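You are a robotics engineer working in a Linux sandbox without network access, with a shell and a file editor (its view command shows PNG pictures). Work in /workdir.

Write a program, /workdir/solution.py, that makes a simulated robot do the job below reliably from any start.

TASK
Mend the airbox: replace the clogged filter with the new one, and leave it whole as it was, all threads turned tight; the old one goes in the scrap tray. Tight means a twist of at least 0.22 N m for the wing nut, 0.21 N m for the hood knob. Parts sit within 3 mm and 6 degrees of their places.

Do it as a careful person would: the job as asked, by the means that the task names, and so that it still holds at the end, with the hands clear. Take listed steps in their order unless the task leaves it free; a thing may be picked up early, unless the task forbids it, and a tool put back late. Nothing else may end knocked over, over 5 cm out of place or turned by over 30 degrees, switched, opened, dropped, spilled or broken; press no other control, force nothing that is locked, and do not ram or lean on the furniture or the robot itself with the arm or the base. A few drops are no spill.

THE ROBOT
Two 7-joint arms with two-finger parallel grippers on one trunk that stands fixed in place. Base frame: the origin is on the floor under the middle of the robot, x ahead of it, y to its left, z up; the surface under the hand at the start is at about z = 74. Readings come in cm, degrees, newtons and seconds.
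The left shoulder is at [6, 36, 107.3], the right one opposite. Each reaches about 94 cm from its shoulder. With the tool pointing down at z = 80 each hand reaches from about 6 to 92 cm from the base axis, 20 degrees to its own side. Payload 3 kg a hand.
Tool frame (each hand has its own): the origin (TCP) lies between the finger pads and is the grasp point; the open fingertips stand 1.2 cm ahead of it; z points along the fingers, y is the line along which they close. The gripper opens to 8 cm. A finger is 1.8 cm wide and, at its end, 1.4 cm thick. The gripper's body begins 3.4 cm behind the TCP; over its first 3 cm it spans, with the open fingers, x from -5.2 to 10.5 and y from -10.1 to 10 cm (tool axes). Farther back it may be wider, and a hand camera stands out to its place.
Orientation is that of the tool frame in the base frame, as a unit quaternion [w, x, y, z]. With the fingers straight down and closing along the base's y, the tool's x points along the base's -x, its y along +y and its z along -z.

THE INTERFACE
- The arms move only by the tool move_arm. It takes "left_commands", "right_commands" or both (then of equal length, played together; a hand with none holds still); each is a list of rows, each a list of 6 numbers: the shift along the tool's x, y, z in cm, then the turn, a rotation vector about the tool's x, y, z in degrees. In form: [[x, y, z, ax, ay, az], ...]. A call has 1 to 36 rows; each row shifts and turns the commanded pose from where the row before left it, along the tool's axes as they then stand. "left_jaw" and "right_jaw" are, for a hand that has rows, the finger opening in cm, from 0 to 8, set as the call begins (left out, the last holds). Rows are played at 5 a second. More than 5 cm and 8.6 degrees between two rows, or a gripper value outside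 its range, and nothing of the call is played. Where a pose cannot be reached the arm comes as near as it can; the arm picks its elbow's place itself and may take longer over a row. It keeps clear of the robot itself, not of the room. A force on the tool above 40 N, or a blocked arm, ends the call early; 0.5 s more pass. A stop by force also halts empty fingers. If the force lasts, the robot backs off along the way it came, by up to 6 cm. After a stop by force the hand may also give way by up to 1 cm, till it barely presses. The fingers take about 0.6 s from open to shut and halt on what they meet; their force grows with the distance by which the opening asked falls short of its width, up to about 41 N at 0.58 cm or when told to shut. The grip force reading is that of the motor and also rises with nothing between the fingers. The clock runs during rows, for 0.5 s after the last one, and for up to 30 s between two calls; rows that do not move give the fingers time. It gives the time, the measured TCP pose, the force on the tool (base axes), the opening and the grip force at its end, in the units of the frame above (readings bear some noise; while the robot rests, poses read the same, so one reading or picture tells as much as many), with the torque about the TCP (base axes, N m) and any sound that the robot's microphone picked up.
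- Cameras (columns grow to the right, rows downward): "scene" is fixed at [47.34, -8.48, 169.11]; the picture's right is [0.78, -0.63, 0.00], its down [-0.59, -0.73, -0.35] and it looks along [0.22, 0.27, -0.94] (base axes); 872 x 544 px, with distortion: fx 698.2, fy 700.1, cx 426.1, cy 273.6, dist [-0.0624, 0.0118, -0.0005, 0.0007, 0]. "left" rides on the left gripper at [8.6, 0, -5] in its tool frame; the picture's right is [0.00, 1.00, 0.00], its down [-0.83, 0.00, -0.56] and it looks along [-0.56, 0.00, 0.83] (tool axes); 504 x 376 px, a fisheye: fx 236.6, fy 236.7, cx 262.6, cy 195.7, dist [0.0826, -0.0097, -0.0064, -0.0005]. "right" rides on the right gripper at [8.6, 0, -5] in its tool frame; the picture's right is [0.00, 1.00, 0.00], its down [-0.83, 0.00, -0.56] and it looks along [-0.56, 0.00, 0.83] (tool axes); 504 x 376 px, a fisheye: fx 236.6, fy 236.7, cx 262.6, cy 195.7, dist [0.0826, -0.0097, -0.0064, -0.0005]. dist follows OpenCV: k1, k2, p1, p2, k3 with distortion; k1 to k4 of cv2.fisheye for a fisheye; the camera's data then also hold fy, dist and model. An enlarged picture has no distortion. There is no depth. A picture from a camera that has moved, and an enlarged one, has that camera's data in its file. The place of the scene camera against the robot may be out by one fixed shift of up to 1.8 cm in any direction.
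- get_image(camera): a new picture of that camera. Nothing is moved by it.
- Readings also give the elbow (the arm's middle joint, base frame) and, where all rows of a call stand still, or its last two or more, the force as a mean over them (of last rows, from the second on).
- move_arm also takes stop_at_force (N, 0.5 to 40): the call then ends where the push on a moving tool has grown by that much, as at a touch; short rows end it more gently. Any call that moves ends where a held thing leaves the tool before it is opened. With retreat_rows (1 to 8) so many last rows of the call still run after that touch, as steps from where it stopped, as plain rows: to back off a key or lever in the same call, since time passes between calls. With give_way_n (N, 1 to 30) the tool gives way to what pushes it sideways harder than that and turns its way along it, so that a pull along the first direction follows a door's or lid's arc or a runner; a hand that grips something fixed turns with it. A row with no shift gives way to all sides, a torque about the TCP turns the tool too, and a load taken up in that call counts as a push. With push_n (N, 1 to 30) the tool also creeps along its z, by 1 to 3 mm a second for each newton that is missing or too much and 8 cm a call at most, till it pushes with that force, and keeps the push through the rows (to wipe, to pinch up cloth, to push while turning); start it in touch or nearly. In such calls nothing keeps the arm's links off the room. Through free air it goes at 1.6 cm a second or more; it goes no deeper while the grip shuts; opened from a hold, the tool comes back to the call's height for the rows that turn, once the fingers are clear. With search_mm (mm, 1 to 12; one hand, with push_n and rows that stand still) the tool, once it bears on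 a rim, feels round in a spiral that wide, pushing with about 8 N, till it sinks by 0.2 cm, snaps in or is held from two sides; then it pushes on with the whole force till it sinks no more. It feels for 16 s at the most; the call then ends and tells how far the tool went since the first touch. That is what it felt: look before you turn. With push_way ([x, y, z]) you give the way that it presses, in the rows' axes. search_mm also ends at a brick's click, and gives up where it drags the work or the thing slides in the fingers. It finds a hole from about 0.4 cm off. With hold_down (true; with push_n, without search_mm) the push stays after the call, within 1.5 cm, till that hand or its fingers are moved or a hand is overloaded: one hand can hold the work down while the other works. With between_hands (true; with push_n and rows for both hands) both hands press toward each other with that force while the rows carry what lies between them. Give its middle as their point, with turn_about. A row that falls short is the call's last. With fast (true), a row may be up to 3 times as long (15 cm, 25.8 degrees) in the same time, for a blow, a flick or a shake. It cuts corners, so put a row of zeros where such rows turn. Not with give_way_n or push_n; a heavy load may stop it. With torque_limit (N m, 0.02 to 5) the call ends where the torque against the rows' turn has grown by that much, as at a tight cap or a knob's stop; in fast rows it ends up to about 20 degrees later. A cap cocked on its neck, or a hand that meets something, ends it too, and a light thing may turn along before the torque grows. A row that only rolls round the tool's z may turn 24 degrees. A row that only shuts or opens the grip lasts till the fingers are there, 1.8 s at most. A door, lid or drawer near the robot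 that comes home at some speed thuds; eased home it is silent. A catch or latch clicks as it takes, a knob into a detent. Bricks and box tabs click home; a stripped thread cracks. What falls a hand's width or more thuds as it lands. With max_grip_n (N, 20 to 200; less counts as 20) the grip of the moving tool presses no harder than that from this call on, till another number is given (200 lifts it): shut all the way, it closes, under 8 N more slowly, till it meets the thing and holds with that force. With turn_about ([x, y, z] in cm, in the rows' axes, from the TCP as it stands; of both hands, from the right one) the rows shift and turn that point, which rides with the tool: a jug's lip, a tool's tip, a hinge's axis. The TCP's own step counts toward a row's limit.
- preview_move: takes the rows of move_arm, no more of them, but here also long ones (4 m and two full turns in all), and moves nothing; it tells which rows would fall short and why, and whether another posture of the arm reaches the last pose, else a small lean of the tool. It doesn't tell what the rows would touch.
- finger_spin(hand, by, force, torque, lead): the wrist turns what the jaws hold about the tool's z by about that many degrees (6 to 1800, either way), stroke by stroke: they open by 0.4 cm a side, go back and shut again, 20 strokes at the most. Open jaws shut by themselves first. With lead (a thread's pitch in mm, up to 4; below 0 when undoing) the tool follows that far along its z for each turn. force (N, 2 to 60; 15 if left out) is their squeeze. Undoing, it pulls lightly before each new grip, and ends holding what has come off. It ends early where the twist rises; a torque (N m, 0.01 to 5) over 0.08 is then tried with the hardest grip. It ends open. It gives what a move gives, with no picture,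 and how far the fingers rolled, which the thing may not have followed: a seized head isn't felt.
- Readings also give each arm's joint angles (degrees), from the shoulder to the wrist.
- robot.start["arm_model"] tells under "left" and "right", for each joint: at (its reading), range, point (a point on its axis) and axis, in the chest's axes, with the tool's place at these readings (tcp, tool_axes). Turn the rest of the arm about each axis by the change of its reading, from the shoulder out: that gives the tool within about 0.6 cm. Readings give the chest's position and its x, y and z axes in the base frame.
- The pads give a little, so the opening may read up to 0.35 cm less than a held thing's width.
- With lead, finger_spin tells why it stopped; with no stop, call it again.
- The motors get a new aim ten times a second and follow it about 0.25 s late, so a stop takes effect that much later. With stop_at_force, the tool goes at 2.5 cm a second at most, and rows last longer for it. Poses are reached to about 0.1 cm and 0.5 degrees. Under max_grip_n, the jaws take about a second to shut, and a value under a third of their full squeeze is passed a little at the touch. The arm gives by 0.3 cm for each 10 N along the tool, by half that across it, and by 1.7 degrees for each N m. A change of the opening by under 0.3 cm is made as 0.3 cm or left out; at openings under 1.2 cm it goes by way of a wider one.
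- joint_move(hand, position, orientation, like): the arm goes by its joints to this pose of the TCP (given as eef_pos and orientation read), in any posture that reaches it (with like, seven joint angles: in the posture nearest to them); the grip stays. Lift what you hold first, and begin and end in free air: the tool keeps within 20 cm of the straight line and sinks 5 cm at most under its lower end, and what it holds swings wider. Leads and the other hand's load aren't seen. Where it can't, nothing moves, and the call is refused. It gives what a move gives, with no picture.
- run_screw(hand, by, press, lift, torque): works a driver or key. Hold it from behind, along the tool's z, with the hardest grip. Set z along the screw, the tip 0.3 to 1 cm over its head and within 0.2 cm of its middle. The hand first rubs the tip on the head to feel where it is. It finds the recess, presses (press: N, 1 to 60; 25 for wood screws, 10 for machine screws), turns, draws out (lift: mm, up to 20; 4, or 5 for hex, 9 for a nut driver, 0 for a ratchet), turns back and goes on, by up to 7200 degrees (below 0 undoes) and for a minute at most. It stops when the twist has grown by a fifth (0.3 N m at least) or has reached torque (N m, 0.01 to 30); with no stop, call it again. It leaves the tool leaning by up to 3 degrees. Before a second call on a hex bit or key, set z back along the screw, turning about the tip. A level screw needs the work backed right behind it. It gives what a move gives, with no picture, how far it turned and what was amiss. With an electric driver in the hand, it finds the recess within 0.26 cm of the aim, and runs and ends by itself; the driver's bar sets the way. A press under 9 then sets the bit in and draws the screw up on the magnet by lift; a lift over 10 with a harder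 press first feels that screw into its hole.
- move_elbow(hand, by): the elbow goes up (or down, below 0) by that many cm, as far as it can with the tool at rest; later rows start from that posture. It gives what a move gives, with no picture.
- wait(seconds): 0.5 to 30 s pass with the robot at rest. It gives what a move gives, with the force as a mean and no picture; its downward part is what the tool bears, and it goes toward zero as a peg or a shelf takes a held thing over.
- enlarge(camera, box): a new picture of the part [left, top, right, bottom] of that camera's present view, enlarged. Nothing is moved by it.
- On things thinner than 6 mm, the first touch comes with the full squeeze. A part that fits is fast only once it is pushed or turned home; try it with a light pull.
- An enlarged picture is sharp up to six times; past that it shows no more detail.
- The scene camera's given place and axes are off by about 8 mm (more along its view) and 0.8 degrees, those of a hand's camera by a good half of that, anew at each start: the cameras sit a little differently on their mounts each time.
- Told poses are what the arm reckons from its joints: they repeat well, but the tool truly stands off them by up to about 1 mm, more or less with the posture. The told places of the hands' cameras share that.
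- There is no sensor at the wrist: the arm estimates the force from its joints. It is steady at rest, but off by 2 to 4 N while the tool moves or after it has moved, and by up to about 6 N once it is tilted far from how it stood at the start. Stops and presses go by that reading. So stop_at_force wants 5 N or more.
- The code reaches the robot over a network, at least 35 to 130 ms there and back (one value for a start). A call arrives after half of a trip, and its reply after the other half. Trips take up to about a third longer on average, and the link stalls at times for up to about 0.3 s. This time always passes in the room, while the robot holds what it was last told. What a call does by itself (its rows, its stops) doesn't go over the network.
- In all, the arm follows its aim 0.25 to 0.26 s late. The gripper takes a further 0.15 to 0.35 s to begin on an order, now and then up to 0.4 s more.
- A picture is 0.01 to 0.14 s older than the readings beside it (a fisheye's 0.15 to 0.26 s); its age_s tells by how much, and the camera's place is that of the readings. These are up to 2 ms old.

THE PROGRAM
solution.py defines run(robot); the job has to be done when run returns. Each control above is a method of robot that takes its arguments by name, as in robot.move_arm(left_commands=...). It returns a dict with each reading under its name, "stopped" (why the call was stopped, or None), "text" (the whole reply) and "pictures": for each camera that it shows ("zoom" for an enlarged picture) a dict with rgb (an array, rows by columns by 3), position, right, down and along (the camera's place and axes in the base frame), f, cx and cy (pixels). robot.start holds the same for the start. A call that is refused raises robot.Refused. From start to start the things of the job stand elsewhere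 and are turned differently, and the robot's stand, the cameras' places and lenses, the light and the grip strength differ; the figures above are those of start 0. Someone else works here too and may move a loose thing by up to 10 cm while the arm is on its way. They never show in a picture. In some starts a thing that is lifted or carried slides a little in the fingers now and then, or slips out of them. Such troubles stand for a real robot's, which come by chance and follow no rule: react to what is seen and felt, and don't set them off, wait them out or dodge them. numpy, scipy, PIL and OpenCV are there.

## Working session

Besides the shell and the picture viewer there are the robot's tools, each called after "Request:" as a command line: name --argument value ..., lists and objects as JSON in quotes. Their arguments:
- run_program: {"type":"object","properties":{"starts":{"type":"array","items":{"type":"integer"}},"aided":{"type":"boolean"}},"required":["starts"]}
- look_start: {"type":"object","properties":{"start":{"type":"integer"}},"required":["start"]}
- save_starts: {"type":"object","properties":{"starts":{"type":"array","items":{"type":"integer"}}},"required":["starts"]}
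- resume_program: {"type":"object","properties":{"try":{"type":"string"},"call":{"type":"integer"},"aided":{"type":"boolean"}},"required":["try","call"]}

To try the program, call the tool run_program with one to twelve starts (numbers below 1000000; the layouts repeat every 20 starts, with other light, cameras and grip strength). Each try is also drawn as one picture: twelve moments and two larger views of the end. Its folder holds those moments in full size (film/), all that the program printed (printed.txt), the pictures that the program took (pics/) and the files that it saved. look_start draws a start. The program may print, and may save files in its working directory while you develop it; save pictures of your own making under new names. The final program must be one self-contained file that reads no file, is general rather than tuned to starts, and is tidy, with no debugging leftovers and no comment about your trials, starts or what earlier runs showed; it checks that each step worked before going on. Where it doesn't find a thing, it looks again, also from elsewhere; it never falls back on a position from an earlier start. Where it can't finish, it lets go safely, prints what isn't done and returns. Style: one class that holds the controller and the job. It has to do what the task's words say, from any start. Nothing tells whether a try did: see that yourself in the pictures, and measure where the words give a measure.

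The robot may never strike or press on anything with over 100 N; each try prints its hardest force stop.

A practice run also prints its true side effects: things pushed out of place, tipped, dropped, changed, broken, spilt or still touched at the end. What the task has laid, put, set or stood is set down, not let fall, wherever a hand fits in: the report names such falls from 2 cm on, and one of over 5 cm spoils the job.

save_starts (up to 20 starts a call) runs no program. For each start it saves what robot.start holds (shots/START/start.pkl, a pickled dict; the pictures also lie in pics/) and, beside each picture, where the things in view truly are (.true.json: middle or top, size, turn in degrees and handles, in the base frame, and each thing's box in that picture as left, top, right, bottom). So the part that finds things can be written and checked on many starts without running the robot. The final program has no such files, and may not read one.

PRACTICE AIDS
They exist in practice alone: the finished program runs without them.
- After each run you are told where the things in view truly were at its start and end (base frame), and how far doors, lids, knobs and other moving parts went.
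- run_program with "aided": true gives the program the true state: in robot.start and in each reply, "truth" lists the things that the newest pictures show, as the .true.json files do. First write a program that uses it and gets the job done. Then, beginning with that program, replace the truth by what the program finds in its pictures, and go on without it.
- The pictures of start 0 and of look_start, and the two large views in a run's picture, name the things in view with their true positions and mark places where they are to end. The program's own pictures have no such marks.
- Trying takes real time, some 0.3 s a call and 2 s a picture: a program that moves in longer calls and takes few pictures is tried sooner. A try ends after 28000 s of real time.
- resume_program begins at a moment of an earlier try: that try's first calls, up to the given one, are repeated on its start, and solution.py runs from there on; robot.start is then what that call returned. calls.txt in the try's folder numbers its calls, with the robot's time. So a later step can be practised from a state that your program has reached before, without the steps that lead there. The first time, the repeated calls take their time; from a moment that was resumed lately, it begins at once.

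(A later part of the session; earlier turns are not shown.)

```bash
cd /workdir; sed -n 1,460p src/c_job.py
```

```text
# The job

BOARD_TOP = 75.4            # about; the true height is felt
STUD_TIP = 13.0             # above the board
LEAFLET_FOOT, LEAFLET_SLOPE = 12, 2.1  # behind the airbox
SHOULDER = np.array([6, 36, 107.3])
WRIST_RADIUS = 7.5
YAW_WINDOW = 122            # the wrist turns this far to either side of its middle
GOOD_MATCH = 0.42
TIGHT = 0.55                # N m as read, which is up to 0.2 off
TOUCH = 6                   # N
EMPTY = 0.15                # opening of fingers that have shut on nothing
ATTEMPTS = 10

DARK, BRIGHT, RED, YELLOW, BLUE = np.array([[-0.33, -0.33, -0.33], [0.8, 0.4, 0.4], [0.6, -0.4, -0.2],
                                            [0.5, 0.1, -0.6], [-0.6, -0.3, 0.3]])


def make_thing(name, shape, colour=DARK, seat=0, period=180, width=0, opening=0, grip=0, lean=0, ahead=0,
               thread_top=None, pitch=0, pinches=()):
    """Seat and thread_top are heights of its foot on the airbox. It looks the same after a turn by period.

    It is usually held across its y, `grip` above its foot and `ahead` toward the camera, with the tool at that lean.
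    Pinches are for a part that lies awkwardly: each is a pose whose y runs from finger to finger, and a width.
    """
    return SimpleNamespace(pose=None, **locals())


def make_grasp(kind, pose, width, opening, effort=0):
    """Kind is 'usual', 'pinch' or 'rough' (the part may turn as the fingers close). Pose is in the part's axes."""
    return SimpleNamespace(**locals())


class AirboxJob:
    def __init__(self, robot):
        self.robot = robot
        self.readings = robot.start
        self.right, self.left = self.hands = [self.make_hand('right', 1), self.make_hand('left', -1)]
        self.board = frame((0, 0, BOARD_TOP))
        self.base_seen_by = None
        self.blocked_spots = []
        self.failed_tools = []
        self.base = make_thing('airbox base', BASE)
        self.nest = make_thing('nest', NEST)
        self.tray = make_thing('scrap tray', TRAY, BLUE)
        self.knob = make_thing(
            'hood knob', KNOB, DARK, seat=12.1, period=60, width=2.93, opening=5, grip=1.45, thread_top=12.6,
            pitch=0.08, pinches=[(frame((0, 0, 1.08)), 2.93), (frame((0, 0, 1.08), 30), 3.17)])
        self.hood = make_thing(
            'hood', HOOD, RED, seat=4.2, width=5.77, opening=8, grip=5.8,
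            pinches=[(frame((x, 0, z)), 5.77) for x in (-1.6, 0, 1.6) for z in (1.6, 6.3)]
            + [(frame((4.65, 0, -0.3), turn), 0.55) for turn in (-90, 90)])
        self.nut = make_thing(
            'wing nut', NUT, YELLOW, seat=10.0, width=3.28, opening=5, grip=1.42, thread_top=10.55, pitch=0.09,
            pinches=[(frame((0, 0, 1.05)), 3.28), (frame((0, 0, 0.45), 90), 1.4)])
        self.plate = make_thing(
            'retaining plate', PLATE, BRIGHT, seat=8.4, width=1.9, opening=3.2, grip=2.05,
            pinches=[(frame((0, 0, 1.15)), 1.9), (frame((0, 0, 1.15), 90), 3.96)]
            + [(frame((x, 0, 0.57)), 4.16) for x in (-1.4, 1.4)])
        self.old, self.new = (make_thing(
            name, FILTER, colour, seat=4.2, width=4.34, opening=6.5, grip=3.7, lean=-25, ahead=1.2,
            pinches=[(frame((x, 0, 3.2)), 4.34) for x in (-1.8, 0, 1.8)]
            + [(frame((2.4, y, 2.3), roll=roll), 4.6) for y in (-1.1, 1.1) for roll in (-90, 90)])
            for name, colour in (('old filter', DARK), ('new filter', YELLOW)))
        self.things = [self.base, self.nest, self.tray, self.knob, self.hood, self.nut, self.plate, self.old, self.new]

    def run(self):
        steps = [('find the airbox', self.survey),
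                 ('find the scrap tray', self.find, self.tray),
                 ('find the new filter', self.find, self.new),
                 *[(f'take off the {part.name}', self.set_aside, part)
                   for part in (self.knob, self.hood, self.nut, self.plate)],
                 ('put the old filter in the tray', self.scrap),
                 *[(f'fit the {part.name}', self.mount, part) for part in (self.new, self.plate, self.nut)],
                 ('tighten the wing nut', self.tighten, self.nut),
                 *[(f'fit the {part.name}', self.mount, part) for part in (self.hood, self.knob)],
                 ('tighten the hood knob', self.tighten, self.knob),
                 ('check that the old filter is still in the tray', self.scrap)]
        try:
            while steps:
                self.persist(*steps[0])
                steps.pop(0)
            print('Done: the airbox has its new filter and is closed tight; the old filter is in the tray.')
        except (RuntimeError, self.robot.Refused) as trouble:
            print(f'Stopped: {trouble}. Not done:', ', '.join(step[0] for step in steps))
        self.withdraw()

    def persist(self, words, step, *arguments):
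        """Repeat a step until it reports that it sees its work done."""
        for _ in range(ATTEMPTS):
            try:
                if step(*arguments):
                    return
            except InterruptedError as trouble:
                print(f'Trying again to {words}: {trouble}.')
        raise RuntimeError(f'could not {words}')

    def withdraw(self):
        """Set down what is still held and take both hands clear."""
        for hand in self.hands:
            for action in (self.set_down, self.park):
                try:
                    action(hand)
                except (InterruptedError, RuntimeError, self.robot.Refused) as trouble:
                    print(f'The {hand.name} hand could not withdraw: {trouble}.')

    # Steps

    def survey(self):
        """Find the airbox, and learn from it how the hand cameras sit and how high the board is."""
        guess = self.sight_hood()
        hands = sorted(self.hands, key=lambda hand: -norm(hand.shoulder - guess[:3, 3]))
        orbits = [self.orbit(hand, guess) for hand in hands]
        match, _, pose = calibrate(orbits[-1], guess, 1)
        if match < GOOD_MATCH:
            raise InterruptedError('the hood was not seen clearly')
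        pose = frame([*pose[:2, 3], self.feel_hood_top(hands[-1], pose) - 7.9], yaw_of(pose))
        for hand, shots in zip(hands, orbits):
            match, error, seen = calibrate(shots, pose, 0.02)
            if match < GOOD_MATCH:
                raise InterruptedError(f'the {hand.name} camera did not show the hood clearly')
            hand.camera_error = hand.camera_error @ error
        self.board = frame(seen[:3, 3] - [0, 0, self.hood.seat], wrap(yaw_of(seen) + 90, 180))
        self.base.pose = self.nest.pose = self.board @ frame(yaw=90)
        for part in (self.old, self.plate, self.nut, self.hood, self.knob):
            part.pose = self.base.pose @ frame((0, 0, part.seat))
        return True

    def set_aside(self, part):
        return self.bring(part, self.free_places, self.stands_aside)

    def scrap(self):
        if not self.holder(self.old):
            self.find(self.tray)
        return self.bring(self.old, self.tray_places, self.lies_in_tray)

    def mount(self, part):
        return self.bring(part, self.seat_places, self.sits_on_airbox)

    def tighten(self, part):
        if not self.mount(part):
            return False
        hand = self.nearest_hand(self.base.pose[:3, 3])
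        room = self.height(part) - part.seat
        felt_tight = self.screw_down(hand, part, 360 * room / part.pitch + 900)
        self.find(part)
        return felt_tight and self.sits_on_airbox(part) and self.height(part) < part.seat + 0.17

    def bring(self, part, places, arrived):
        """Look whether a part has arrived; if not, take it to one of the places."""
        hand = self.holder(part)
        if not hand:
            self.find(part)
            if arrived(part):
                return True
            hand, grasp = self.plan(part, places(part))
            if places == self.seat_places and grasp.kind == 'usual' and self.base_seen_by is not hand:
                self.locate_base(hand, self.views(hand, self.base))
            if not part.thread_top or not self.on_stud(part):
                self.pick(hand, part, grasp)
            elif self.height(part) < part.thread_top - 0.25:
                self.loosen(hand, part)
                return False
            else:
                self.take_off_thread(hand, part)
            self.lift(hand)
        if self.best_place(hand, part, hand.grasp, places(part) + self.free_places(part))[1] is None:
            hand = self.hand_over(hand)
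        goal = self.best_place(hand, part, hand.grasp, places(part))[1] if hand.load else None
        if goal is None or not (self.seat if self.over_airbox(goal) else self.put)(hand, goal):
            self.set_down(hand)
        return False

    # Where things are and where they may go

    def holder(self, part):
        return next((hand for hand in self.hands if hand.load is part), None)

    def standing(self, *apart):
        """The things whose places are known, apart from some and from those in the hands."""
        return [thing for thing in self.things
                if thing.pose is not None and not self.holder(thing) and not any(thing is other for other in apart)]

    def bodies_near(self, thing, place):
        held = [(hand.load.shape, self.held(hand)) for hand in self.hands if hand.load and hand.load is not thing]
        return [body for body in held + [(other.shape, other.pose) for other in self.standing(thing)]
                if norm(body[1][:2, 3] - place[:2]) < 16]

    def height(self, part):
        return part.pose[2, 3] - self.board[2, 3]

    def over_airbox(self, pose):
        return norm(pose[:2, 3] - self.base.pose[:2, 3]) < 2.5 and pose[2, 3] > self.board[2, 3] + 3

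    def on_stud(self, part):
        return (norm(offset(self.base.pose, part.pose)[:2]) < 0.4 and tilt_of(part.pose) < 20
                and part.seat - 0.4 < self.height(part) < STUD_TIP - 0.15)

    def sits_on_airbox(self, part):
        if part.thread_top:
            return self.on_stud(part) and self.height(part) < part.thread_top + 0.25 and tilt_of(part.pose) < 8
        return (norm(offset(self.base.pose, part.pose)[:2]) < 0.27 and abs(self.height(part) - part.seat) < 0.2
                and abs(wrap(yaw_of(part.pose) - yaw_of(self.base.pose), 180)) < 5 and tilt_of(part.pose) < 3)

    def stands_aside(self, part):
        return tilt_of(part.pose) < 5 and self.height(part) < 0.6 and norm(offset(self.base.pose, part.pose)[:2]) > 6

    def lies_in_tray(self, part):
        points = apply(inv(self.tray.pose) @ part.pose, part.shape.hull)
        return np.all(np.abs(points[:, :2]) < [6.7, 5.2]) and points[:, 2].min() < 0.8

    def seat_places(self, part):
        turns = range(0, 360, 30 if part.thread_top else 180)
        return [self.base.pose @ frame((0, 0, part.thread_top or part.seat), turn) for turn in turns]

    def tray_places(self, part):
        return [self.tray.pose @ frame((0, 0, 0.4), turn) for turn in range(0, 360, 30)]

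    def free_places(self, part):
        """Upright poses on the board, near the airbox but with room round them for a hand."""
        def crowding(spot):
            total = 0.1 * norm(spot - self.base.pose[:3, 3])
            for other in self.standing(part, self.nest):
                big = [thing.shape is HOOD or thing.shape is FILTER for thing in (part, other)]
                wanted = 19 if self.hood is part or self.hood is other else 14 if any(big) else 8.5
                if other is self.base or self.over_airbox(other.pose):
                    wanted = (17 if big[0] else 11) * (other is self.base)
                elif other is self.tray:
                    wanted = 8 + 1.3 * part.shape.radius
                total += max(0, wanted - norm(spot[:2] - other.pose[:2, 3]))
            return total

        spots = [apply(self.board, np.array([x, y, 0])) for x in (-11.5, -6, 0) for y in np.arange(-25, 26, 2.5)]
        spots = [spot for spot in spots
                 if all(norm(spot - taken) > 9 for taken in [self.board[:3, 3], *self.blocked_spots])]
        return [frame(spot, turn) for spot in sorted(spots, key=crowding)[:8] for turn in range(0, 360, 30)]

    def lying_places(self, part, pose):
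        """Poses on the free places in which a part lies as it does at this pose."""
        lying = frame(-np.r_[apply(pose, part.shape.centre)[:2], lowest(part.shape, pose)]) @ pose
        return [place @ lying for place in self.free_places(part)]

    # Choosing hands and grasps

    def nearest_hand(self, place):
        return min(self.hands, key=lambda hand: norm(hand.shoulder - place))

    def other(self, hand):
        return self.left if hand is self.right else self.right

    def middle_yaw(self, hand, place):
        x, y = place[:2] - hand.shoulder[:2]
        return np.degrees(np.arctan2(y, x)) + 45 * hand.side

    def aim_for(self, hand, tool):
        return aim_of(tool, self.middle_yaw(hand, tool[:3, 3]))

    def wrist(self, hand, tool):
        """The middle of the wrist, which stands off the tool's axis toward the shoulder."""
        toward = apply(inv(tool), hand.shoulder)[:2]
        return apply(tool, np.r_[8.8 * toward / norm(toward), -20.7])

    def stretch(self, hand, tool):
        """How much nearer the tool would have to be for the arm to reach it."""
        return norm(self.wrist(hand, tool) - hand.shoulder) - 71.3

    def effort(self, hand, part, grasp, pose):
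        """How awkward it is for a hand to hold a part that is at this pose; infinite where it cannot."""
        tool = pose @ grasp.pose
        aim = self.aim_for(hand, tool)
        x, y, z = apply(inv(self.board) @ tool, hand_points(grasp.opening)).T
        if (np.min(z - ground(x, y)) < 0.05 or abs(aim[3] - self.middle_yaw(hand, aim)) > YAW_WINDOW
                or norm(aim[:2] - self.parking(self.other(hand))[:2]) < 28):
            return np.inf
        way = [tool, tool_pose(drawn_back(aim, 5)), tool_pose(at_height(aim, self.clear_height(tool, part, pose)))]
        stretch = max(self.stretch(hand, point) for point in way)
        gap = min(self.room(hand, part, grasp, pose, point) for point in way[:2])
        if stretch > 0 or gap < 0.25:
            return np.inf
        failures = sum(norm(tool[:3, 3] - other[:3, 3]) < 1 and np.abs(tool[:3, :3].T @ other[:3, :3]).trace() > 2.92
                       for other in self.failed_tools)
        return (2 * max(0, 2 - gap) + 0.2 * max(0, stretch + 8) + 0.01 * abs(aim[3])
                + 0.02 * (abs(aim[4]) + abs(aim[5])) + 8 * failures)

    def room(self, hand, part, grasp, pose, tool):
        """How far hand and wrist stay from all round a part. On the airbox, a usual grasp need only miss the stud."""
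        things = self.standing(part)
        if grasp.kind == 'usual' and self.over_airbox(pose):
            if hand_gaps(tool, grasp.opening, apply(self.base.pose, np.array([[0, 0, STUD_TIP]])))[2:].min() < 0:
                return 0
            things = [thing for thing in things if thing is not self.base and not self.over_airbox(thing.pose)]
        points = np.vstack([apply(thing.pose, thing.shape.points) for thing in things])
        wrist = self.wrist(hand, tool)
        x, _, z = apply(inv(self.board) @ tool, hand_points(grasp.opening)).T
        return min(hand_gaps(tool, grasp.opening, points).min(), norm(points - wrist, axis=1).min() - WRIST_RADIUS,
                   wrist[2] - self.board[2, 3] - WRIST_RADIUS,
                   np.min((z + 1.4 - LEAFLET_SLOPE * (x - LEAFLET_FOOT))[x > LEAFLET_FOOT], initial=3))

    def grasps(self, part, pose):
        """The usual grasps of a part, and those by its pinches when it is at this pose."""
        grasps = []
        for turn in range(0, 360, part.period):
            for lean in (part.lean, part.lean + 25, part.lean - 15):
                tool = frame(yaw=turn) @ tool_pose([-part.ahead, 0, part.grip, 0, lean, 0])
                grasps.append(make_grasp('usual', tool, part.width, part.opening, 3 * (lean != part.lean)))
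            for pinch, width in part.pinches:
                grasps += self.leaning_grasps('pinch', part, pose, pose @ frame(yaw=turn) @ pinch, width)
        return grasps

    def rough_grasps(self, part):
        """Grasps across the middle of a part, whichever way it lies."""
        for turn in range(0, 360, 15):
            pinch = frame(apply(part.pose, part.shape.centre), turn)
            width = round(2 * np.abs(apply(inv(pinch) @ part.pose, part.shape.hull)[:, 1]).max(), 1)
            if width < 6.5:
                yield from self.leaning_grasps('rough', part, part.pose, pinch, width)

    def leaning_grasps(self, kind, part, pose, pinch, width):
        """The grasps at a pinch that lies about level in which only the pads touch the part."""
        yaw, slope = np.degrees(np.arctan2(-pinch[0, 1], pinch[1, 1])), abs(pinch[2, 1])
        for lean, rise in itertools.product(range(-30, 51, 10), (0, 0.35, 0.7, 0.95)):
            if slope < 0.45 and rise * np.sin(np.radians(abs(lean))) < 0.62:
                tool = inv(pose) @ tool_pose([*pinch[:2, 3], pinch[2, 3] + rise, yaw, lean, 0])
                gaps = hand_gaps(tool, width, part.shape.points)
                if gaps[:2].min() > -0.12 - 0.5 * slope and gaps[2:].min() > 0.3:
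                    yield make_grasp(kind, tool, width, min(width + 1.8, 8), 10 + 2 * rise + 8 * slope)

    def easiest(self, options, added):
        """The least effort and its option, of (effort, option) pairs to which a function adds more effort."""
        best = np.inf, None
        for effort, option in sorted(options, key=lambda pair: pair[0]):
            if effort < best[0]:
                best = min(best, (effort + added(option), option), key=lambda pair: pair[0])
        return best

    def best_place(self, hand, part, grasp, places):
        """(effort, pose) of the easiest of some poses; those early in the list are preferred."""
        return self.easiest([(0.01 * index, pose) for index, pose in enumerate(places)
                             if grasp.kind == 'usual' or not self.over_airbox(pose)],
                            lambda pose: self.effort(hand, part, grasp, pose))

    def second_grasps(self, part):
        """The grasps in which a part can be stood upright."""
        return [grasp for grasp in self.grasps(part, np.eye(4))
                if apply(grasp.pose, hand_points(grasp.opening))[:, 2].min() > 0.1]

    def best_second(self, first, seconds):
        """(effort, grasp) of the second grasp with which the other hand best takes a part over from the first."""
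        def added(second):
            gap = min(hand_gaps(inv(b.pose) @ a.pose, a.opening, hand_points(b.opening, 6)).min()
                      for a, b in ((first, second), (second, first)))
            return np.inf if gap < 0.3 else 3 * max(0, 1.5 - gap) + 3 * (1 + second.pose[2, 2])

        facing = [(first.pose[:3, 2] @ second.pose[:3, 2], second) for second in seconds if first.kind != 'rough']
        return self.easiest([(second.effort + 8 * (1 + cos), second) for cos, second in facing if cos < -0.3], added)

    def plan(self, part, places):
        """The hand and grasp that take a part to one of the places.

        Failing that, they stand it on a free place, or pass it to the other hand, or lay it where there is more room.
        """
        def takes(grasps):
            return [(grasp.effort + self.effort(hand, part, grasp, part.pose), (hand, grasp))
                    for grasp in grasps for hand in self.hands]

        def to(goals):
            return lambda option: self.best_place(option[0], part, option[1], goals)[0]

        firm, seconds = takes(self.grasps(part, part.pose)), self.second_grasps(part)
        option = (self.easiest(firm, to(places))[1] or self.easiest(firm, to(self.free_places(part)))[1]
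                  or self.easiest(firm, lambda option: self.best_second(option[1], seconds)[0])[1]
                  or self.easiest(firm + takes(self.rough_grasps(part)), to(self.lying_places(part, part.pose)))[1])
        if not option:
            raise InterruptedError(f'no hand can take the {part.name} as it lies')
        return option

    # Handling

    def held(self, hand):
        """The pose of the held part."""
        return self.measured(hand) @ inv(hand.grasp.pose)

    def pick(self, hand, part, grasp):
        tool = part.pose @ grasp.pose
        aim = self.aim_for(hand, tool)
        top = max(highest(part.shape, part.pose), self.board[2, 3] + STUD_TIP * self.over_airbox(part.pose))
        self.failed_tools.append(tool)
        self.travel(hand, drawn_back(aim, (top + 3 - aim[2]) / max(-tool[2, 2], 0.7)), grasp.opening)
        match, pose = fit([self.look(hand, part)], part.shape, [part.pose], (0.3, 0.3, 0.05, 0.5, 0.5, 3),
                          self.bodies_near(part, aim))
        if match < 0.75 * GOOD_MATCH or norm(pose[:3, 3] - part.pose[:3, 3]) > 0.35:
            raise InterruptedError(f'the {part.name} is no longer where it was')
        self.approach(hand, aim)
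        self.grip(hand, part, grasp)
        self.failed_tools.pop()

    def approach(self, hand, aim):
        self.settle(hand)
        if self.move(hand, aim, pace=0.4, stop_at_force=TOUCH + 2) and norm(hand.aim[:3] - aim[:3]) > 0.4:
            raise InterruptedError('the hand touched something on its way in')
        self.settle(hand)

    def grip(self, hand, part, grasp):
        """Close the fingers, which draw the part into their middle."""
        width = self.set_jaws(hand, 0)
        if width < EMPTY or abs(width - grasp.width) > {'usual': 0.3, 'pinch': 0.4, 'rough': np.inf}[grasp.kind]:
            self.set_jaws(hand, grasp.opening)
            raise InterruptedError(f'the fingers did not close squarely on the {part.name}')
        pose = inv(part.pose) @ self.measured(hand)
        pose = pose @ frame((0, offset(pose, grasp.pose)[1], 0))
        hand.load, hand.taken_at, hand.grasp = part, part.pose, make_grasp(grasp.kind, pose, width, grasp.opening)

    def release(self, hand):
        hand.load.pose, hand.load = self.held(hand), None
        self.set_jaws(hand, hand.grasp.opening)

    def lift(self, hand):
        """Draw the held part up until it is clear of the stud and of all else."""
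        pose = self.held(hand)
        if self.over_airbox(pose):
            self.base_seen_by = None
        elif hand.grasp.kind != 'usual':
            self.move(hand, drawn_back(hand.aim, 2.5), pace=0.6)
        height = self.clear_height(self.measured(hand), hand.load, self.held(hand))
        self.move(hand, at_height(hand.aim, height), pace=0.6 if self.over_airbox(pose) else 2)

    def check_hold(self, hand):
        """See how the part sits in the fingers."""
        part, tool = hand.load, self.measured(hand)
        part.pose = self.held(hand)
        shot = self.look(hand, part)
        play = np.array([0.2, 0.03, 0.2, 0.7, 4, 0.7] if hand.grasp.kind == 'usual' else [0.2, 0.1, 0.2, 5, 6, 5])
        for spread in (play, 3 * play):
            match, pose = fit([shot], part.shape, [part.pose], spread, self.bodies_near(part, tool[:3, 3]), tool)
            if match > GOOD_MATCH:
                hand.grasp.pose = inv(pose) @ tool
                return

    def lower(self, hand, goal):
        """Lower the held part toward a pose until it touches; gives the aim at which it would be there."""
        self.check_hold(hand)
        aim = self.aim_for(hand, goal @ hand.grasp.pose)
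        self.move(hand, at_height(aim, max(hand.aim[2], aim[2] + 0.8)), pace=0.5)
        self.settle(hand)
        if hand.aim[2] < aim[2] + 2 or not self.move(hand, at_height(aim, aim[2] + 1.8), pace=0.4, stop_at_force=TOUCH):
            self.move(hand, at_height(aim, aim[2] - 0.6), pace=0.15, stop_at_force=TOUCH)
        return aim

    def seat(self, hand, goal):
        """Thread the held part over the stud, feeling round for the way in; tells whether it went home."""
        part = hand.load
        self.travel(hand, self.aim_for(hand, frame([*goal[:2, 3], self.board[2, 3] + STUD_TIP + 1.2], yaw_of(goal))
                                       @ hand.grasp.pose))
        for reach, way in [(0, 0)] + [(0.23, way) for way in (0, 180, 60, 240, 120, 300)]:
            aim = self.lower(hand, frame(apply(frame(yaw=way), np.array([reach, 0, 0]))) @ goal)
            if hand.aim[2] > aim[2] + 0.12:
                self.move(hand, at_height(hand.aim, aim[2] - 0.6), pace=0.1, stop_at_force=2 * TOUCH)
            short = hand.aim[2] - aim[2]
            if short < 0.2 or part is self.nut and goal[2, 3] + short < self.board[2, 3] + STUD_TIP - 0.6:
```

```bash
cd /workdir; sed -n 461,911p src/c_job.py
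```

```text
                self.release(hand)
                return True
            self.move(hand, at_height(hand.aim, hand.aim[2] + 0.9), pace=0.3)
        self.lift(hand)
        return False

    def put(self, hand, goal, leeway=0.6):
        """Set the held part down, unless it meets something higher up; tells whether it did."""
        self.travel(hand, self.aim_for(hand, frame((0, 0, 4)) @ goal @ hand.grasp.pose))
        if self.lower(hand, goal)[2] > hand.aim[2] - leeway:
            self.release(hand)
            return True
        self.blocked_spots.append(goal[:3, 3])
        return False

    def set_down(self, hand):
        """Stand the held part on a free place of the board or, if this hand cannot, lay it there as it was found."""
        part = hand.load
        for leeway in (0.6, 0.6, np.inf):
            for places in (self.free_places(part), self.lying_places(part, hand.taken_at)) if hand.load else ():
                goal = self.best_place(hand, part, hand.grasp, places)[1]
                if goal is not None:
                    self.put(hand, goal, leeway)
                    break
        if hand.load:
            raise RuntimeError(f'there is no room to set down the {part.name}')

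    def hand_over(self, giver):
        """Pass the held part to the other hand, which can then stand it upright; gives the hand that holds it."""
        taker, part = self.other(giver), giver.load
        self.park(taker)
        self.park(giver)
        self.check_hold(giver)
        grasp = self.best_second(giver.grasp, self.second_grasps(part))[1]
        if grasp is None:
            return giver
        postures = [self.reading(hand, 'joint angles') for hand in (giver, taker)]
        self.set_jaws(taker, grasp.opening)
        try:
            if any(self.swing(giver, pose @ giver.grasp.pose) and self.swing(taker, pose @ grasp.pose, 10)
                   for pose in self.meetings(giver, part, grasp)):
                part.pose = self.held(giver)
                self.approach(taker, np.r_[(part.pose @ grasp.pose)[:3, 3], taker.aim[3:]])
                self.grip(taker, part, grasp)
                self.release(giver)
        except InterruptedError as trouble:
            print(f'The {part.name} was not handed over: {trouble}.')
        for hand in sorted(self.hands, key=lambda hand: bool(hand.load)):
            self.move(hand, drawn_back(hand.aim, 6), pace=1.5)
        for hand, posture in zip((giver, taker), postures):
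            if not self.swing(hand, tool_pose(self.parking(hand)), like=posture):
                raise RuntimeError(f'the {hand.name} arm cannot get back')
        return self.holder(part) or giver

    def meetings(self, giver, part, grasp):
        """Poses of the held part at which the hands face each other, first those that have both point down or ahead."""
        tools = [giver.grasp.pose, grasp.pose]
        facing = np.eye(4)
        facing[:3, :3] = Rotation.align_vectors([0, giver.side, 0], tools[0][:3, 2] - tools[1][:3, 2])[0].as_matrix()
        poses = [frame((48, self.board[1, 3] / 2, 106), pitch=turn) @ facing @ frame(-part.shape.centre)
                 for turn in range(0, 360, 30)]
        return sorted(poses, key=lambda pose: sum((pose @ tool)[:3, 2] @ [-0.5, 0, 1] + 0.3 * (pose @ tool)[0, 0]
                                                  for tool in tools))

    # Threads

    def grip_to_turn(self, hand, part, way, to_carry=False):
        """Take a part on its thread at the start of a stroke (way 1 undoes, -1 tightens); gives the stroke's end.

        The wing nut is turned by its hub, which bears more twist, and carried by its wing tips.
        """
        by_hub = part is self.nut and not to_carry
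        middle = self.middle_yaw(hand, self.base.pose[:3, 3])
        first = middle - way * YAW_WINDOW
        yaw = first + way * ((way * (yaw_of(part.pose) + 90 * by_hub - first)) % part.period)
        aim = np.r_[part.pose[:2, 3], part.pose[2, 3] + part.grip, yaw, 0, 0]
        if norm(hand.aim[:3] - aim[:3]) > 0.6:
            self.travel(hand, at_height(aim, self.board[2, 3] + STUD_TIP + 3.5), part.opening)
            self.approach(hand, aim)
        else:
            self.move(hand, aim)
        self.grip(hand, part, make_grasp('usual', inv(part.pose) @ tool_pose(aim), 1.4 if by_hub else part.width,
                                         part.opening))
        return middle + way * YAW_WINDOW

    def twist(self, hand, yaw, spin=20, **limits):
        """Turn the held part to a yaw of the hand, rising or sinking with its thread; gives the angle turned."""
        part, before = hand.load, hand.aim[3]
        foot = self.height(part)
        rise = np.clip(foot + (yaw - before) / 360 * part.pitch, min(foot, part.seat), max(foot, part.thread_top)) - foot
        self.move(hand, np.r_[part.pose[:2, 3], hand.aim[2] + rise, yaw, 0, 0], spin=spin, **limits)
        turned = hand.aim[3] - before
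        part.pose = frame([*part.pose[:2, 3], part.pose[2, 3] + rise * turned / (yaw - before + 1e-9)],
                          yaw_of(part.pose) + turned)
        return turned

    def end_stroke(self, hand):
        hand.load = None
        self.set_jaws(hand, hand.grasp.opening)

    def loosen(self, hand, part):
        """Turn a part up to about the top of its thread."""
        while self.height(part) < part.thread_top - 0.01:
            self.twist(hand, self.grip_to_turn(hand, part, 1))
            self.end_stroke(hand)

    def take_off_thread(self, hand, part):
        """Turn a part off the last of its thread and keep hold of it."""
        to_go = 360 * max(part.thread_top - self.height(part), 0) / part.pitch + 300
        while to_go > -1500:
            to_go -= self.twist(hand, self.grip_to_turn(hand, part, 1, to_carry=True))
            if to_go <= 0 and self.comes_free(hand, self.hood if part is self.knob else self.plate):
                return
            self.end_stroke(hand)
        raise InterruptedError(f'the {part.name} does not come off its thread')

    def comes_free(self, hand, below):
        """Lift the held part a little; if the part below rises with it, lower it again."""
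        start, heights = hand.aim, []
        for rise in (0, 0.5):
            self.move(hand, at_height(start, start[2] + rise), pace=0.15)
            _, pose = fit([self.look(hand, below)], below.shape, [below.pose], (0.1, 0.1, 0.25, 0.3, 0.3, 2),
                          self.bodies_near(below, start))
            heights.append(pose[2, 3])
        if heights[1] - heights[0] < 0.17:
            return True
        self.move(hand, start, pace=0.15)
        return False

    def screw_down(self, hand, part, most):
        """Turn a part down its thread, by `most` degrees at most; tells whether the twist rose to tight."""
        while most > 0:
            end = self.grip_to_turn(hand, part, -1)
            near_seat = self.height(part) < part.seat + 0.2
            most += self.twist(hand, end, spin=8 if near_seat else 20, torque_limit=0.45)
            while hand.aim[3] > end + 7 and self.reading(hand, 'torque')[2] < TIGHT:
                most += self.twist(hand, hand.aim[3] - 7)
            tight = self.reading(hand, 'torque')[2] >= TIGHT
            self.end_stroke(hand)
            if tight:
                return True
        return False

    # Seeing

    def picture(self, camera):
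        self.call('wait', seconds=0.5)
        return self.call('get_image', camera=camera)['pictures'][camera]

    def fingers(self, hand):
        tool, half = self.measured(hand), self.reading(hand, 'grip_width') / 2
        return [(FINGER, tool @ frame(yaw=turn) @ frame((0, half, 0))) for turn in (0, 180)]

    def zoom(self, hand, centre, radius):
        """An enlarged shot of a ball's worth of space."""
        self.call('wait', seconds=0.5)
        camera = self.measured(hand) @ hand.mount @ hand.camera_error
        pixels = project(hand.lens, camera, centre + radius * np.r_[camera[:3, :2].T, -camera[:3, :2].T])
        size = np.array(hand.lens['rgb'].shape[1::-1]) - 1
        half = np.clip(np.ptp(pixels, axis=0).max() / 2, 42, size[1] // 2)
        middle = np.clip((pixels.min(0) + pixels.max(0)) / 2, half, size - half)
        box = [int(edge) for edge in np.r_[middle - half, middle + half]]
        picture = self.call('enlarge', camera=hand.name, box=box)['pictures']['zoom']
        told = self.measured(hand) @ hand.mount
        return make_shot(picture, told @ hand.camera_error @ inv(told) @ camera_pose(picture), self.fingers(hand))

    def look(self, hand, thing):
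        return self.zoom(hand, apply(thing.pose, thing.shape.centre), thing.shape.radius + 1.2)

    def above(self, hand, place, height, yaw):
        """An aim over a place, or as near to that as the arm reaches."""
        aim = np.r_[place[:2], self.board[2, 3] + height, yaw, 0, 0]
        back = hand.shoulder[:2] - aim[:2]
        aim[:2] += back / norm(back) * 1.1 * max(0, self.stretch(hand, tool_pose(aim)) + 1)
        return aim

    def views(self, hand, thing):
        """Two shots of a thing from different sides, from where it is least hidden."""
        centre = apply(thing.pose, thing.shape.centre)
        points, others = apply(thing.pose, thing.shape.points), self.bodies_near(thing, centre)
        middle = self.middle_yaw(hand, centre)
        aims = [self.above(hand, centre, 17.5, yaw) for yaw in range(-225, 226, 45) if abs(yaw - middle) < YAW_WINDOW]
        costs = [np.mean(hidden((tool_pose(aim) @ hand.mount)[:3, 3], points, others)) + abs(aim[3]) / 400
                 for aim in aims]
        pair = min(((a, b) for a, b in itertools.combinations(range(len(aims)), 2) if 2 <= b - a <= 4),
                   key=lambda pair: costs[pair[0]] + costs[pair[1]])
        shots = []
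        for index in sorted(pair, key=lambda index: abs(aims[index][3] - hand.aim[3])):
            self.travel(hand, aims[index], 8)
            shots.append(self.look(hand, self.base if self.over_airbox(thing.pose) else thing))
        return shots

    def recognise(self, thing, shots, guesses, spread):
        """Fit a thing to shots and note its pose if it matches well; a thing that is nearly level is taken as level."""
        others = self.bodies_near(thing, guesses[0][:3, 3])
        match, pose = fit(shots, thing.shape, guesses, spread, others)
        if match < GOOD_MATCH:
            return False
        if thing.shape is FILTER and tilt_of(pose) > 90:
            pose = pose @ frame((0, 0, 4.6), roll=180)
        if tilt_of(pose) < 2.5:
            level = frame(apply(pose, thing.shape.centre) - thing.shape.centre, yaw_of(pose))
            on_board = abs(level[2, 3] - self.board[2, 3]) < 0.25
            level[2, 3] = self.board[2, 3] if on_board else level[2, 3]
            _, pose = fit(shots, thing.shape, [level], (0.1, 0.1, 0.005 if on_board else 0.1, 0.01, 0.01, 1), others)
        thing.pose = pose
        return True

    def locate_base(self, hand, shots):
        """See where the base stands within the play of its nest."""
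        match, pose = fit(shots, BASE, [self.board @ frame(yaw=90)], (0.15, 0.15, 0.005, 0.01, 0.01, 0.05),
                          self.bodies_near(self.base, self.board[:3, 3]))
        if match > GOOD_MATCH:
            self.base.pose, self.base_seen_by = pose, hand

    def confirm(self, thing):
        """Look for a thing round its last known pose."""
        hand = self.nearest_hand(thing.pose[:3, 3])
        shots = self.views(hand, thing)
        guesses = [thing.pose @ frame(yaw=turn) for turn in range(0, thing.period, 20)]
        found = self.recognise(thing, shots, guesses, (0.5, 0.5, 0.4, 3, 3, 6))
        if self.over_airbox(thing.pose):
            self.locate_base(hand, shots)
        return found

    def find(self, thing):
        """Note where a thing is now: where it was last, anywhere on and round the board, or askew on the airbox."""
        last = thing.pose
        if last is not None and self.confirm(thing) or self.search_board(thing) or self.search_airbox(thing):
            return True
        thing.pose = last
        raise InterruptedError(f'the {thing.name} was not found')

    def lying_at(self, thing, spot):
        rests = [np.eye(4)] if thing is self.tray else resting_poses(thing.shape)
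        return [frame(spot, turn) @ pose for turn in range(0, 360, 24) for pose in rests]

    def search_board(self, thing):
        last = self.board[:3, 3] if thing.pose is None else thing.pose[:3, 3]
        stations = [apply(self.board, np.array([x, y, 0])) for x in (-12, 0) for y in (-20, 0, 20)]
        spread = 0.5 + 0.1 * thing.shape.radius
        for station in sorted(stations, key=lambda station: norm(station + [8, 0, 0] - last)):
            hand = self.nearest_hand(station)
            self.travel(hand, self.above(hand, station, 28, 0), 8)
            for spot in self.likely_spots(hand, thing):
                shot = self.zoom(hand, spot + [0, 0, thing.shape.centre[2]], thing.shape.radius + 3 * spread)
                if any(self.recognise(thing, [shot], self.lying_at(thing, spot), (spread, spread, *askew, 6))
                       for askew in ((0.1, 3, 3), (0.4, 10, 10))):
                    if self.confirm(thing):
                        return True
                    break
        return False

    def search_airbox(self, thing):
        if not thing.seat:
            return False
        guesses = [pose for x in (0, -2.5, 2.5)
                   for pose in self.lying_at(thing, apply(self.base.pose, np.array([x, 0, thing.seat + 0.5])))]
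        shots = self.views(self.nearest_hand(self.base.pose[:3, 3]), self.base)
        return self.recognise(thing, shots, guesses, (0.6, 0.6, 0.6, 8, 8, 6))

    def likely_spots(self, hand, thing):
        picture = self.picture(hand.name)
        x, y = np.meshgrid(np.arange(-26, 14, 0.25), np.arange(-40, 40, 0.25))
        rise = np.array([0, 0, min(thing.shape.centre[2], 3)])
        grid = apply(self.board, np.dstack([x, y, ground(x, y)])) + rise
        bodies = [(other.shape, other.pose) for other in self.standing(thing, self.tray)] + self.fingers(hand)
        return [spot - rise for spot in colour_spots(picture, camera_pose(picture) @ hand.camera_error, grid, bodies,
                                                     thing)]

    def sight_hood(self):
        """The rough pose of the hood, from any camera that shows it."""
        foot = self.board[2, 3] + self.hood.seat
        for camera in ('scene', 'right', 'left'):
            picture = self.picture(camera)
            for pixel in red_patches(picture)[:3]:
                place = point_seen(picture, pixel, foot + 4.5)
                hand = max(self.hands, key=lambda hand: norm(hand.shoulder - place))
                if self.stretch(hand, tool_pose([*place, 0, 0, 0])) > 15:
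                    continue
                self.travel(hand, self.above(hand, place, 28, 0), 8)
                guesses = [frame([*place[:2], foot], turn) for turn in range(0, 180, 20)]
                match, pose = fit([self.zoom(hand, place, 11)], HOOD, guesses, (1.6, 1.6, 0.6, 0.5, 0.5, 5), [])
                if match > GOOD_MATCH:
                    return frame([*pose[:2, 3], foot], yaw_of(pose))
        for hand in self.hands:
            self.park(hand)
        raise InterruptedError('no camera shows the hood')

    def orbit(self, hand, pose):
        """Shots of the hood from all sides, at two heights."""
        centre, shots = apply(pose, HOOD.centre), []
        toward = hand.shoulder - centre
        place = centre + 4 * toward / norm(toward)
        for turn, height in ((-115, 27), (-60, 20), (0, 27), (60, 20), (115, 24)):
            self.travel(hand, self.above(hand, place, height, self.middle_yaw(hand, place) + turn * hand.side), 8)
            shots.append(self.zoom(hand, centre, 8.5))
        return shots

    def feel_hood_top(self, hand, pose):
        """The height of the hood's top, touched with a fingertip on either side of the knob."""
        middle = self.middle_yaw(hand, pose[:3, 3])
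        aim = np.r_[pose[:2, 3], pose[2, 3] + 7.9 + 1.2, middle + wrap(yaw_of(pose) + 90 - middle, 180), 0, 0]
        self.travel(hand, at_height(aim, aim[2] + 4.5), 4.8)
        if not self.move(hand, at_height(aim, aim[2] - 2.5), pace=0.2, stop_at_force=TOUCH):
            raise InterruptedError('the hood was not felt')
        return self.measured(hand)[2, 3] - 1.2

    # Moving

    def make_hand(self, name, side):
        hand = SimpleNamespace(name=name, side=side, shoulder=SHOULDER * [1, -side, 1], load=None, grasp=None,
                               taken_at=None, camera_error=np.eye(4), lens=self.robot.start['pictures'][name])
        hand.ordered = self.measured(hand)
        hand.aim = self.aim_for(hand, hand.ordered)
        hand.mount = inv(hand.ordered) @ camera_pose(hand.lens)
        return hand

    def call(self, control, **arguments):
        reply = getattr(self.robot, control)(**arguments)
        if 'left_eef_pos' in reply:
            self.readings = reply
        return reply

    def reading(self, hand, name):
        return self.readings[f'{hand.name}_{name}']

    def measured(self, hand):
        pose = frame(self.reading(hand, 'eef_pos'))
        pose[:3, :3] = Rotation.from_quat(np.roll(self.reading(hand, 'orientation'), -1)).as_matrix()
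        return pose

    def set_jaws(self, hand, opening):
        self.call('move_arm', **{f'{hand.name}_commands': [[0] * 6], f'{hand.name}_jaw': opening})
        return self.reading(hand, 'grip_width')

    def move(self, hand, aim, pace=3.5, spin=8, opening=None, **limits):
        """Go straight to an aim, by `pace` cm and `spin` degrees a row at most; tells whether a limit stopped it."""
        start, change = hand.aim, aim - hand.aim
        count = np.ceil(max(norm(change[:3]) / pace, norm(change[3:]) / spin, 1))
        if norm(change[:3]) > 0.07 * count or norm(start[4:]) + norm(aim[4:]) > 0.4:
            count = max(count, np.ceil(norm(change[3:]) / 8))
        if opening is not None:
            limits[f'{hand.name}_jaw'] = opening
        way = start + np.outer(np.arange(1, count + 1) / count, change)
        for first in range(0, len(way), 36):
            rows = []
            for hand.aim in way[first:first + 36]:
                rows.append(np.round(offset(hand.ordered, tool_pose(hand.aim)), 2).tolist())
                hand.ordered = hand.ordered @ nudge(rows[-1])
            stopped = self.call('move_arm', **{f'{hand.name}_commands': rows}, **limits)['stopped']
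            tool = self.measured(hand)
            missed = norm(offset(tool, hand.ordered) / [1, 1, 1, 4, 4, 4]) > 1.2
            if stopped or missed:
                turn = Rotation.from_matrix(tool[:3, :3])
                nearest = min([start, *way], key=lambda point: (
                    turn.inv() * Rotation.from_matrix(tool_pose(point)[:3, :3])).magnitude())
                hand.ordered, hand.aim = tool, aim_of(tool, nearest[3])
            self.check_load(hand, stopped)
            if stopped and any(limit in limits for limit in ('stop_at_force', 'torque_limit')):
                return True
            if stopped or missed:
                raise InterruptedError(f'the {hand.name} arm did not get through ({stopped or "it fell short"})')
        return False

    def swing(self, hand, tool, short=0, like=None):
        """Go by the joints to a pose, or to some way short of it; tells whether the arm could."""
        tool = tool @ frame((0, 0, -short))
        try:
            reply = self.call('joint_move', hand=hand.name, position=tool[:3, 3].tolist(),
                              orientation=np.roll(Rotation.from_matrix(tool[:3, :3]).as_quat(), 1).tolist(),
                              like=list(like or self.reading(hand, 'joint angles')))
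        except self.robot.Refused:
            return False
        hand.ordered = self.measured(hand)
        hand.aim = self.aim_for(hand, hand.ordered)
        self.check_load(hand, reply['stopped'])
        return not reply['stopped']

    def check_load(self, hand, stopped):
        """Notice a part that has left the fingers, and expect it straight below."""
        part, width = hand.load, self.reading(hand, 'grip_width')
        if part and ('left the tool' in str(stopped) or width < EMPTY
                     or hand.grasp.kind == 'usual' and width < hand.grasp.width - 0.7):
            self.release(hand)
            place = [*apply(part.pose, part.shape.centre)[:2], self.board[2, 3]]
            if self.over_airbox(part.pose):
                place = self.base.pose[:3, 3] + [0, 0, part.thread_top or part.seat]
            part.pose = frame(place, yaw_of(part.pose))
            raise InterruptedError(f'the {part.name} slipped out of the fingers')

    def settle(self, hand):
        """Make up for what the arm stands off its aim."""
        for _ in range(3):
            if norm(self.measured(hand)[:3, 3] - hand.aim[:3]) > 0.08:
                hand.ordered = self.measured(hand)
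                self.move(hand, hand.aim)

    def raise_elbow(self, hand):
        """Bring the elbow back over the line from shoulder to wrist, where it is clear of the room."""
        for _ in range(3):
            x, y, _ = self.wrist(hand, self.measured(hand)) - hand.shoulder
            elbow = self.reading(hand, 'elbow') - hand.shoulder
            if abs(elbow @ [-y, x, 0]) < 6 * np.hypot(x, y):
                return
            self.call('move_elbow', hand=hand.name, by=10)
            if self.reading(hand, 'elbow')[2] < hand.shoulder[2] + elbow[2] + 1:
                return

    def clear_height(self, tool, part=None, pose=None):
        """The height of the TCP at which a hand in this attitude, and a part in it, pass over everything."""
        top = max([self.board[2, 3] + STUD_TIP] + [highest(thing.shape, thing.pose) for thing in self.standing(part)])
        bottom = apply(tool, hand_points(8))[:, 2].min()
        if part:
            bottom = min(bottom, lowest(part.shape, pose))
        return top + 1.2 + tool[2, 3] - bottom

    def rise(self, hand, aim):
        """Go up to where the hand can pass over everything on its way to an aim; gives that height."""
        tools = [tool_pose(point) for point in np.linspace(hand.aim, aim, 4)]
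        height = max(self.clear_height(tool, hand.load, tool @ inv(hand.grasp.pose) if hand.load else None)
                     for tool in tools)
        if hand.aim[2] < height - 4 and not hand.load and norm(hand.aim[4:]) > 10:
            self.move(hand, drawn_back(hand.aim, 4), pace=1.5)
        if hand.aim[2] < height - 0.3:
            self.move(hand, at_height(hand.aim, height), pace=2)
        self.raise_elbow(hand)
        return height

    def parking(self, hand):
        return np.array([42, self.board[1, 3] / 2 - 42 * hand.side, 108, 0, 0, 0])

    def park(self, hand):
        aim = self.parking(hand)
        if norm(hand.aim - aim) > 3:
            self.rise(hand, aim)
            self.move(hand, aim)
            self.raise_elbow(hand)

    def travel(self, hand, aim, opening=None):
        """With the other hand out of the way, pass over everything to an aim and feel the way down to it."""
        self.park(self.other(hand))
        height = max(self.rise(hand, aim), aim[2])
        self.move(hand, at_height(aim, height), pace=2.5 if hand.load else 3.5, opening=opening)
        self.raise_elbow(hand)
        if height > aim[2] + 0.01 and self.move(hand, aim, pace=0.5, stop_at_force=TOUCH + 4):
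            raise InterruptedError('the hand touched something on its way down')


def run(robot):
    AirboxJob(robot).run()
```

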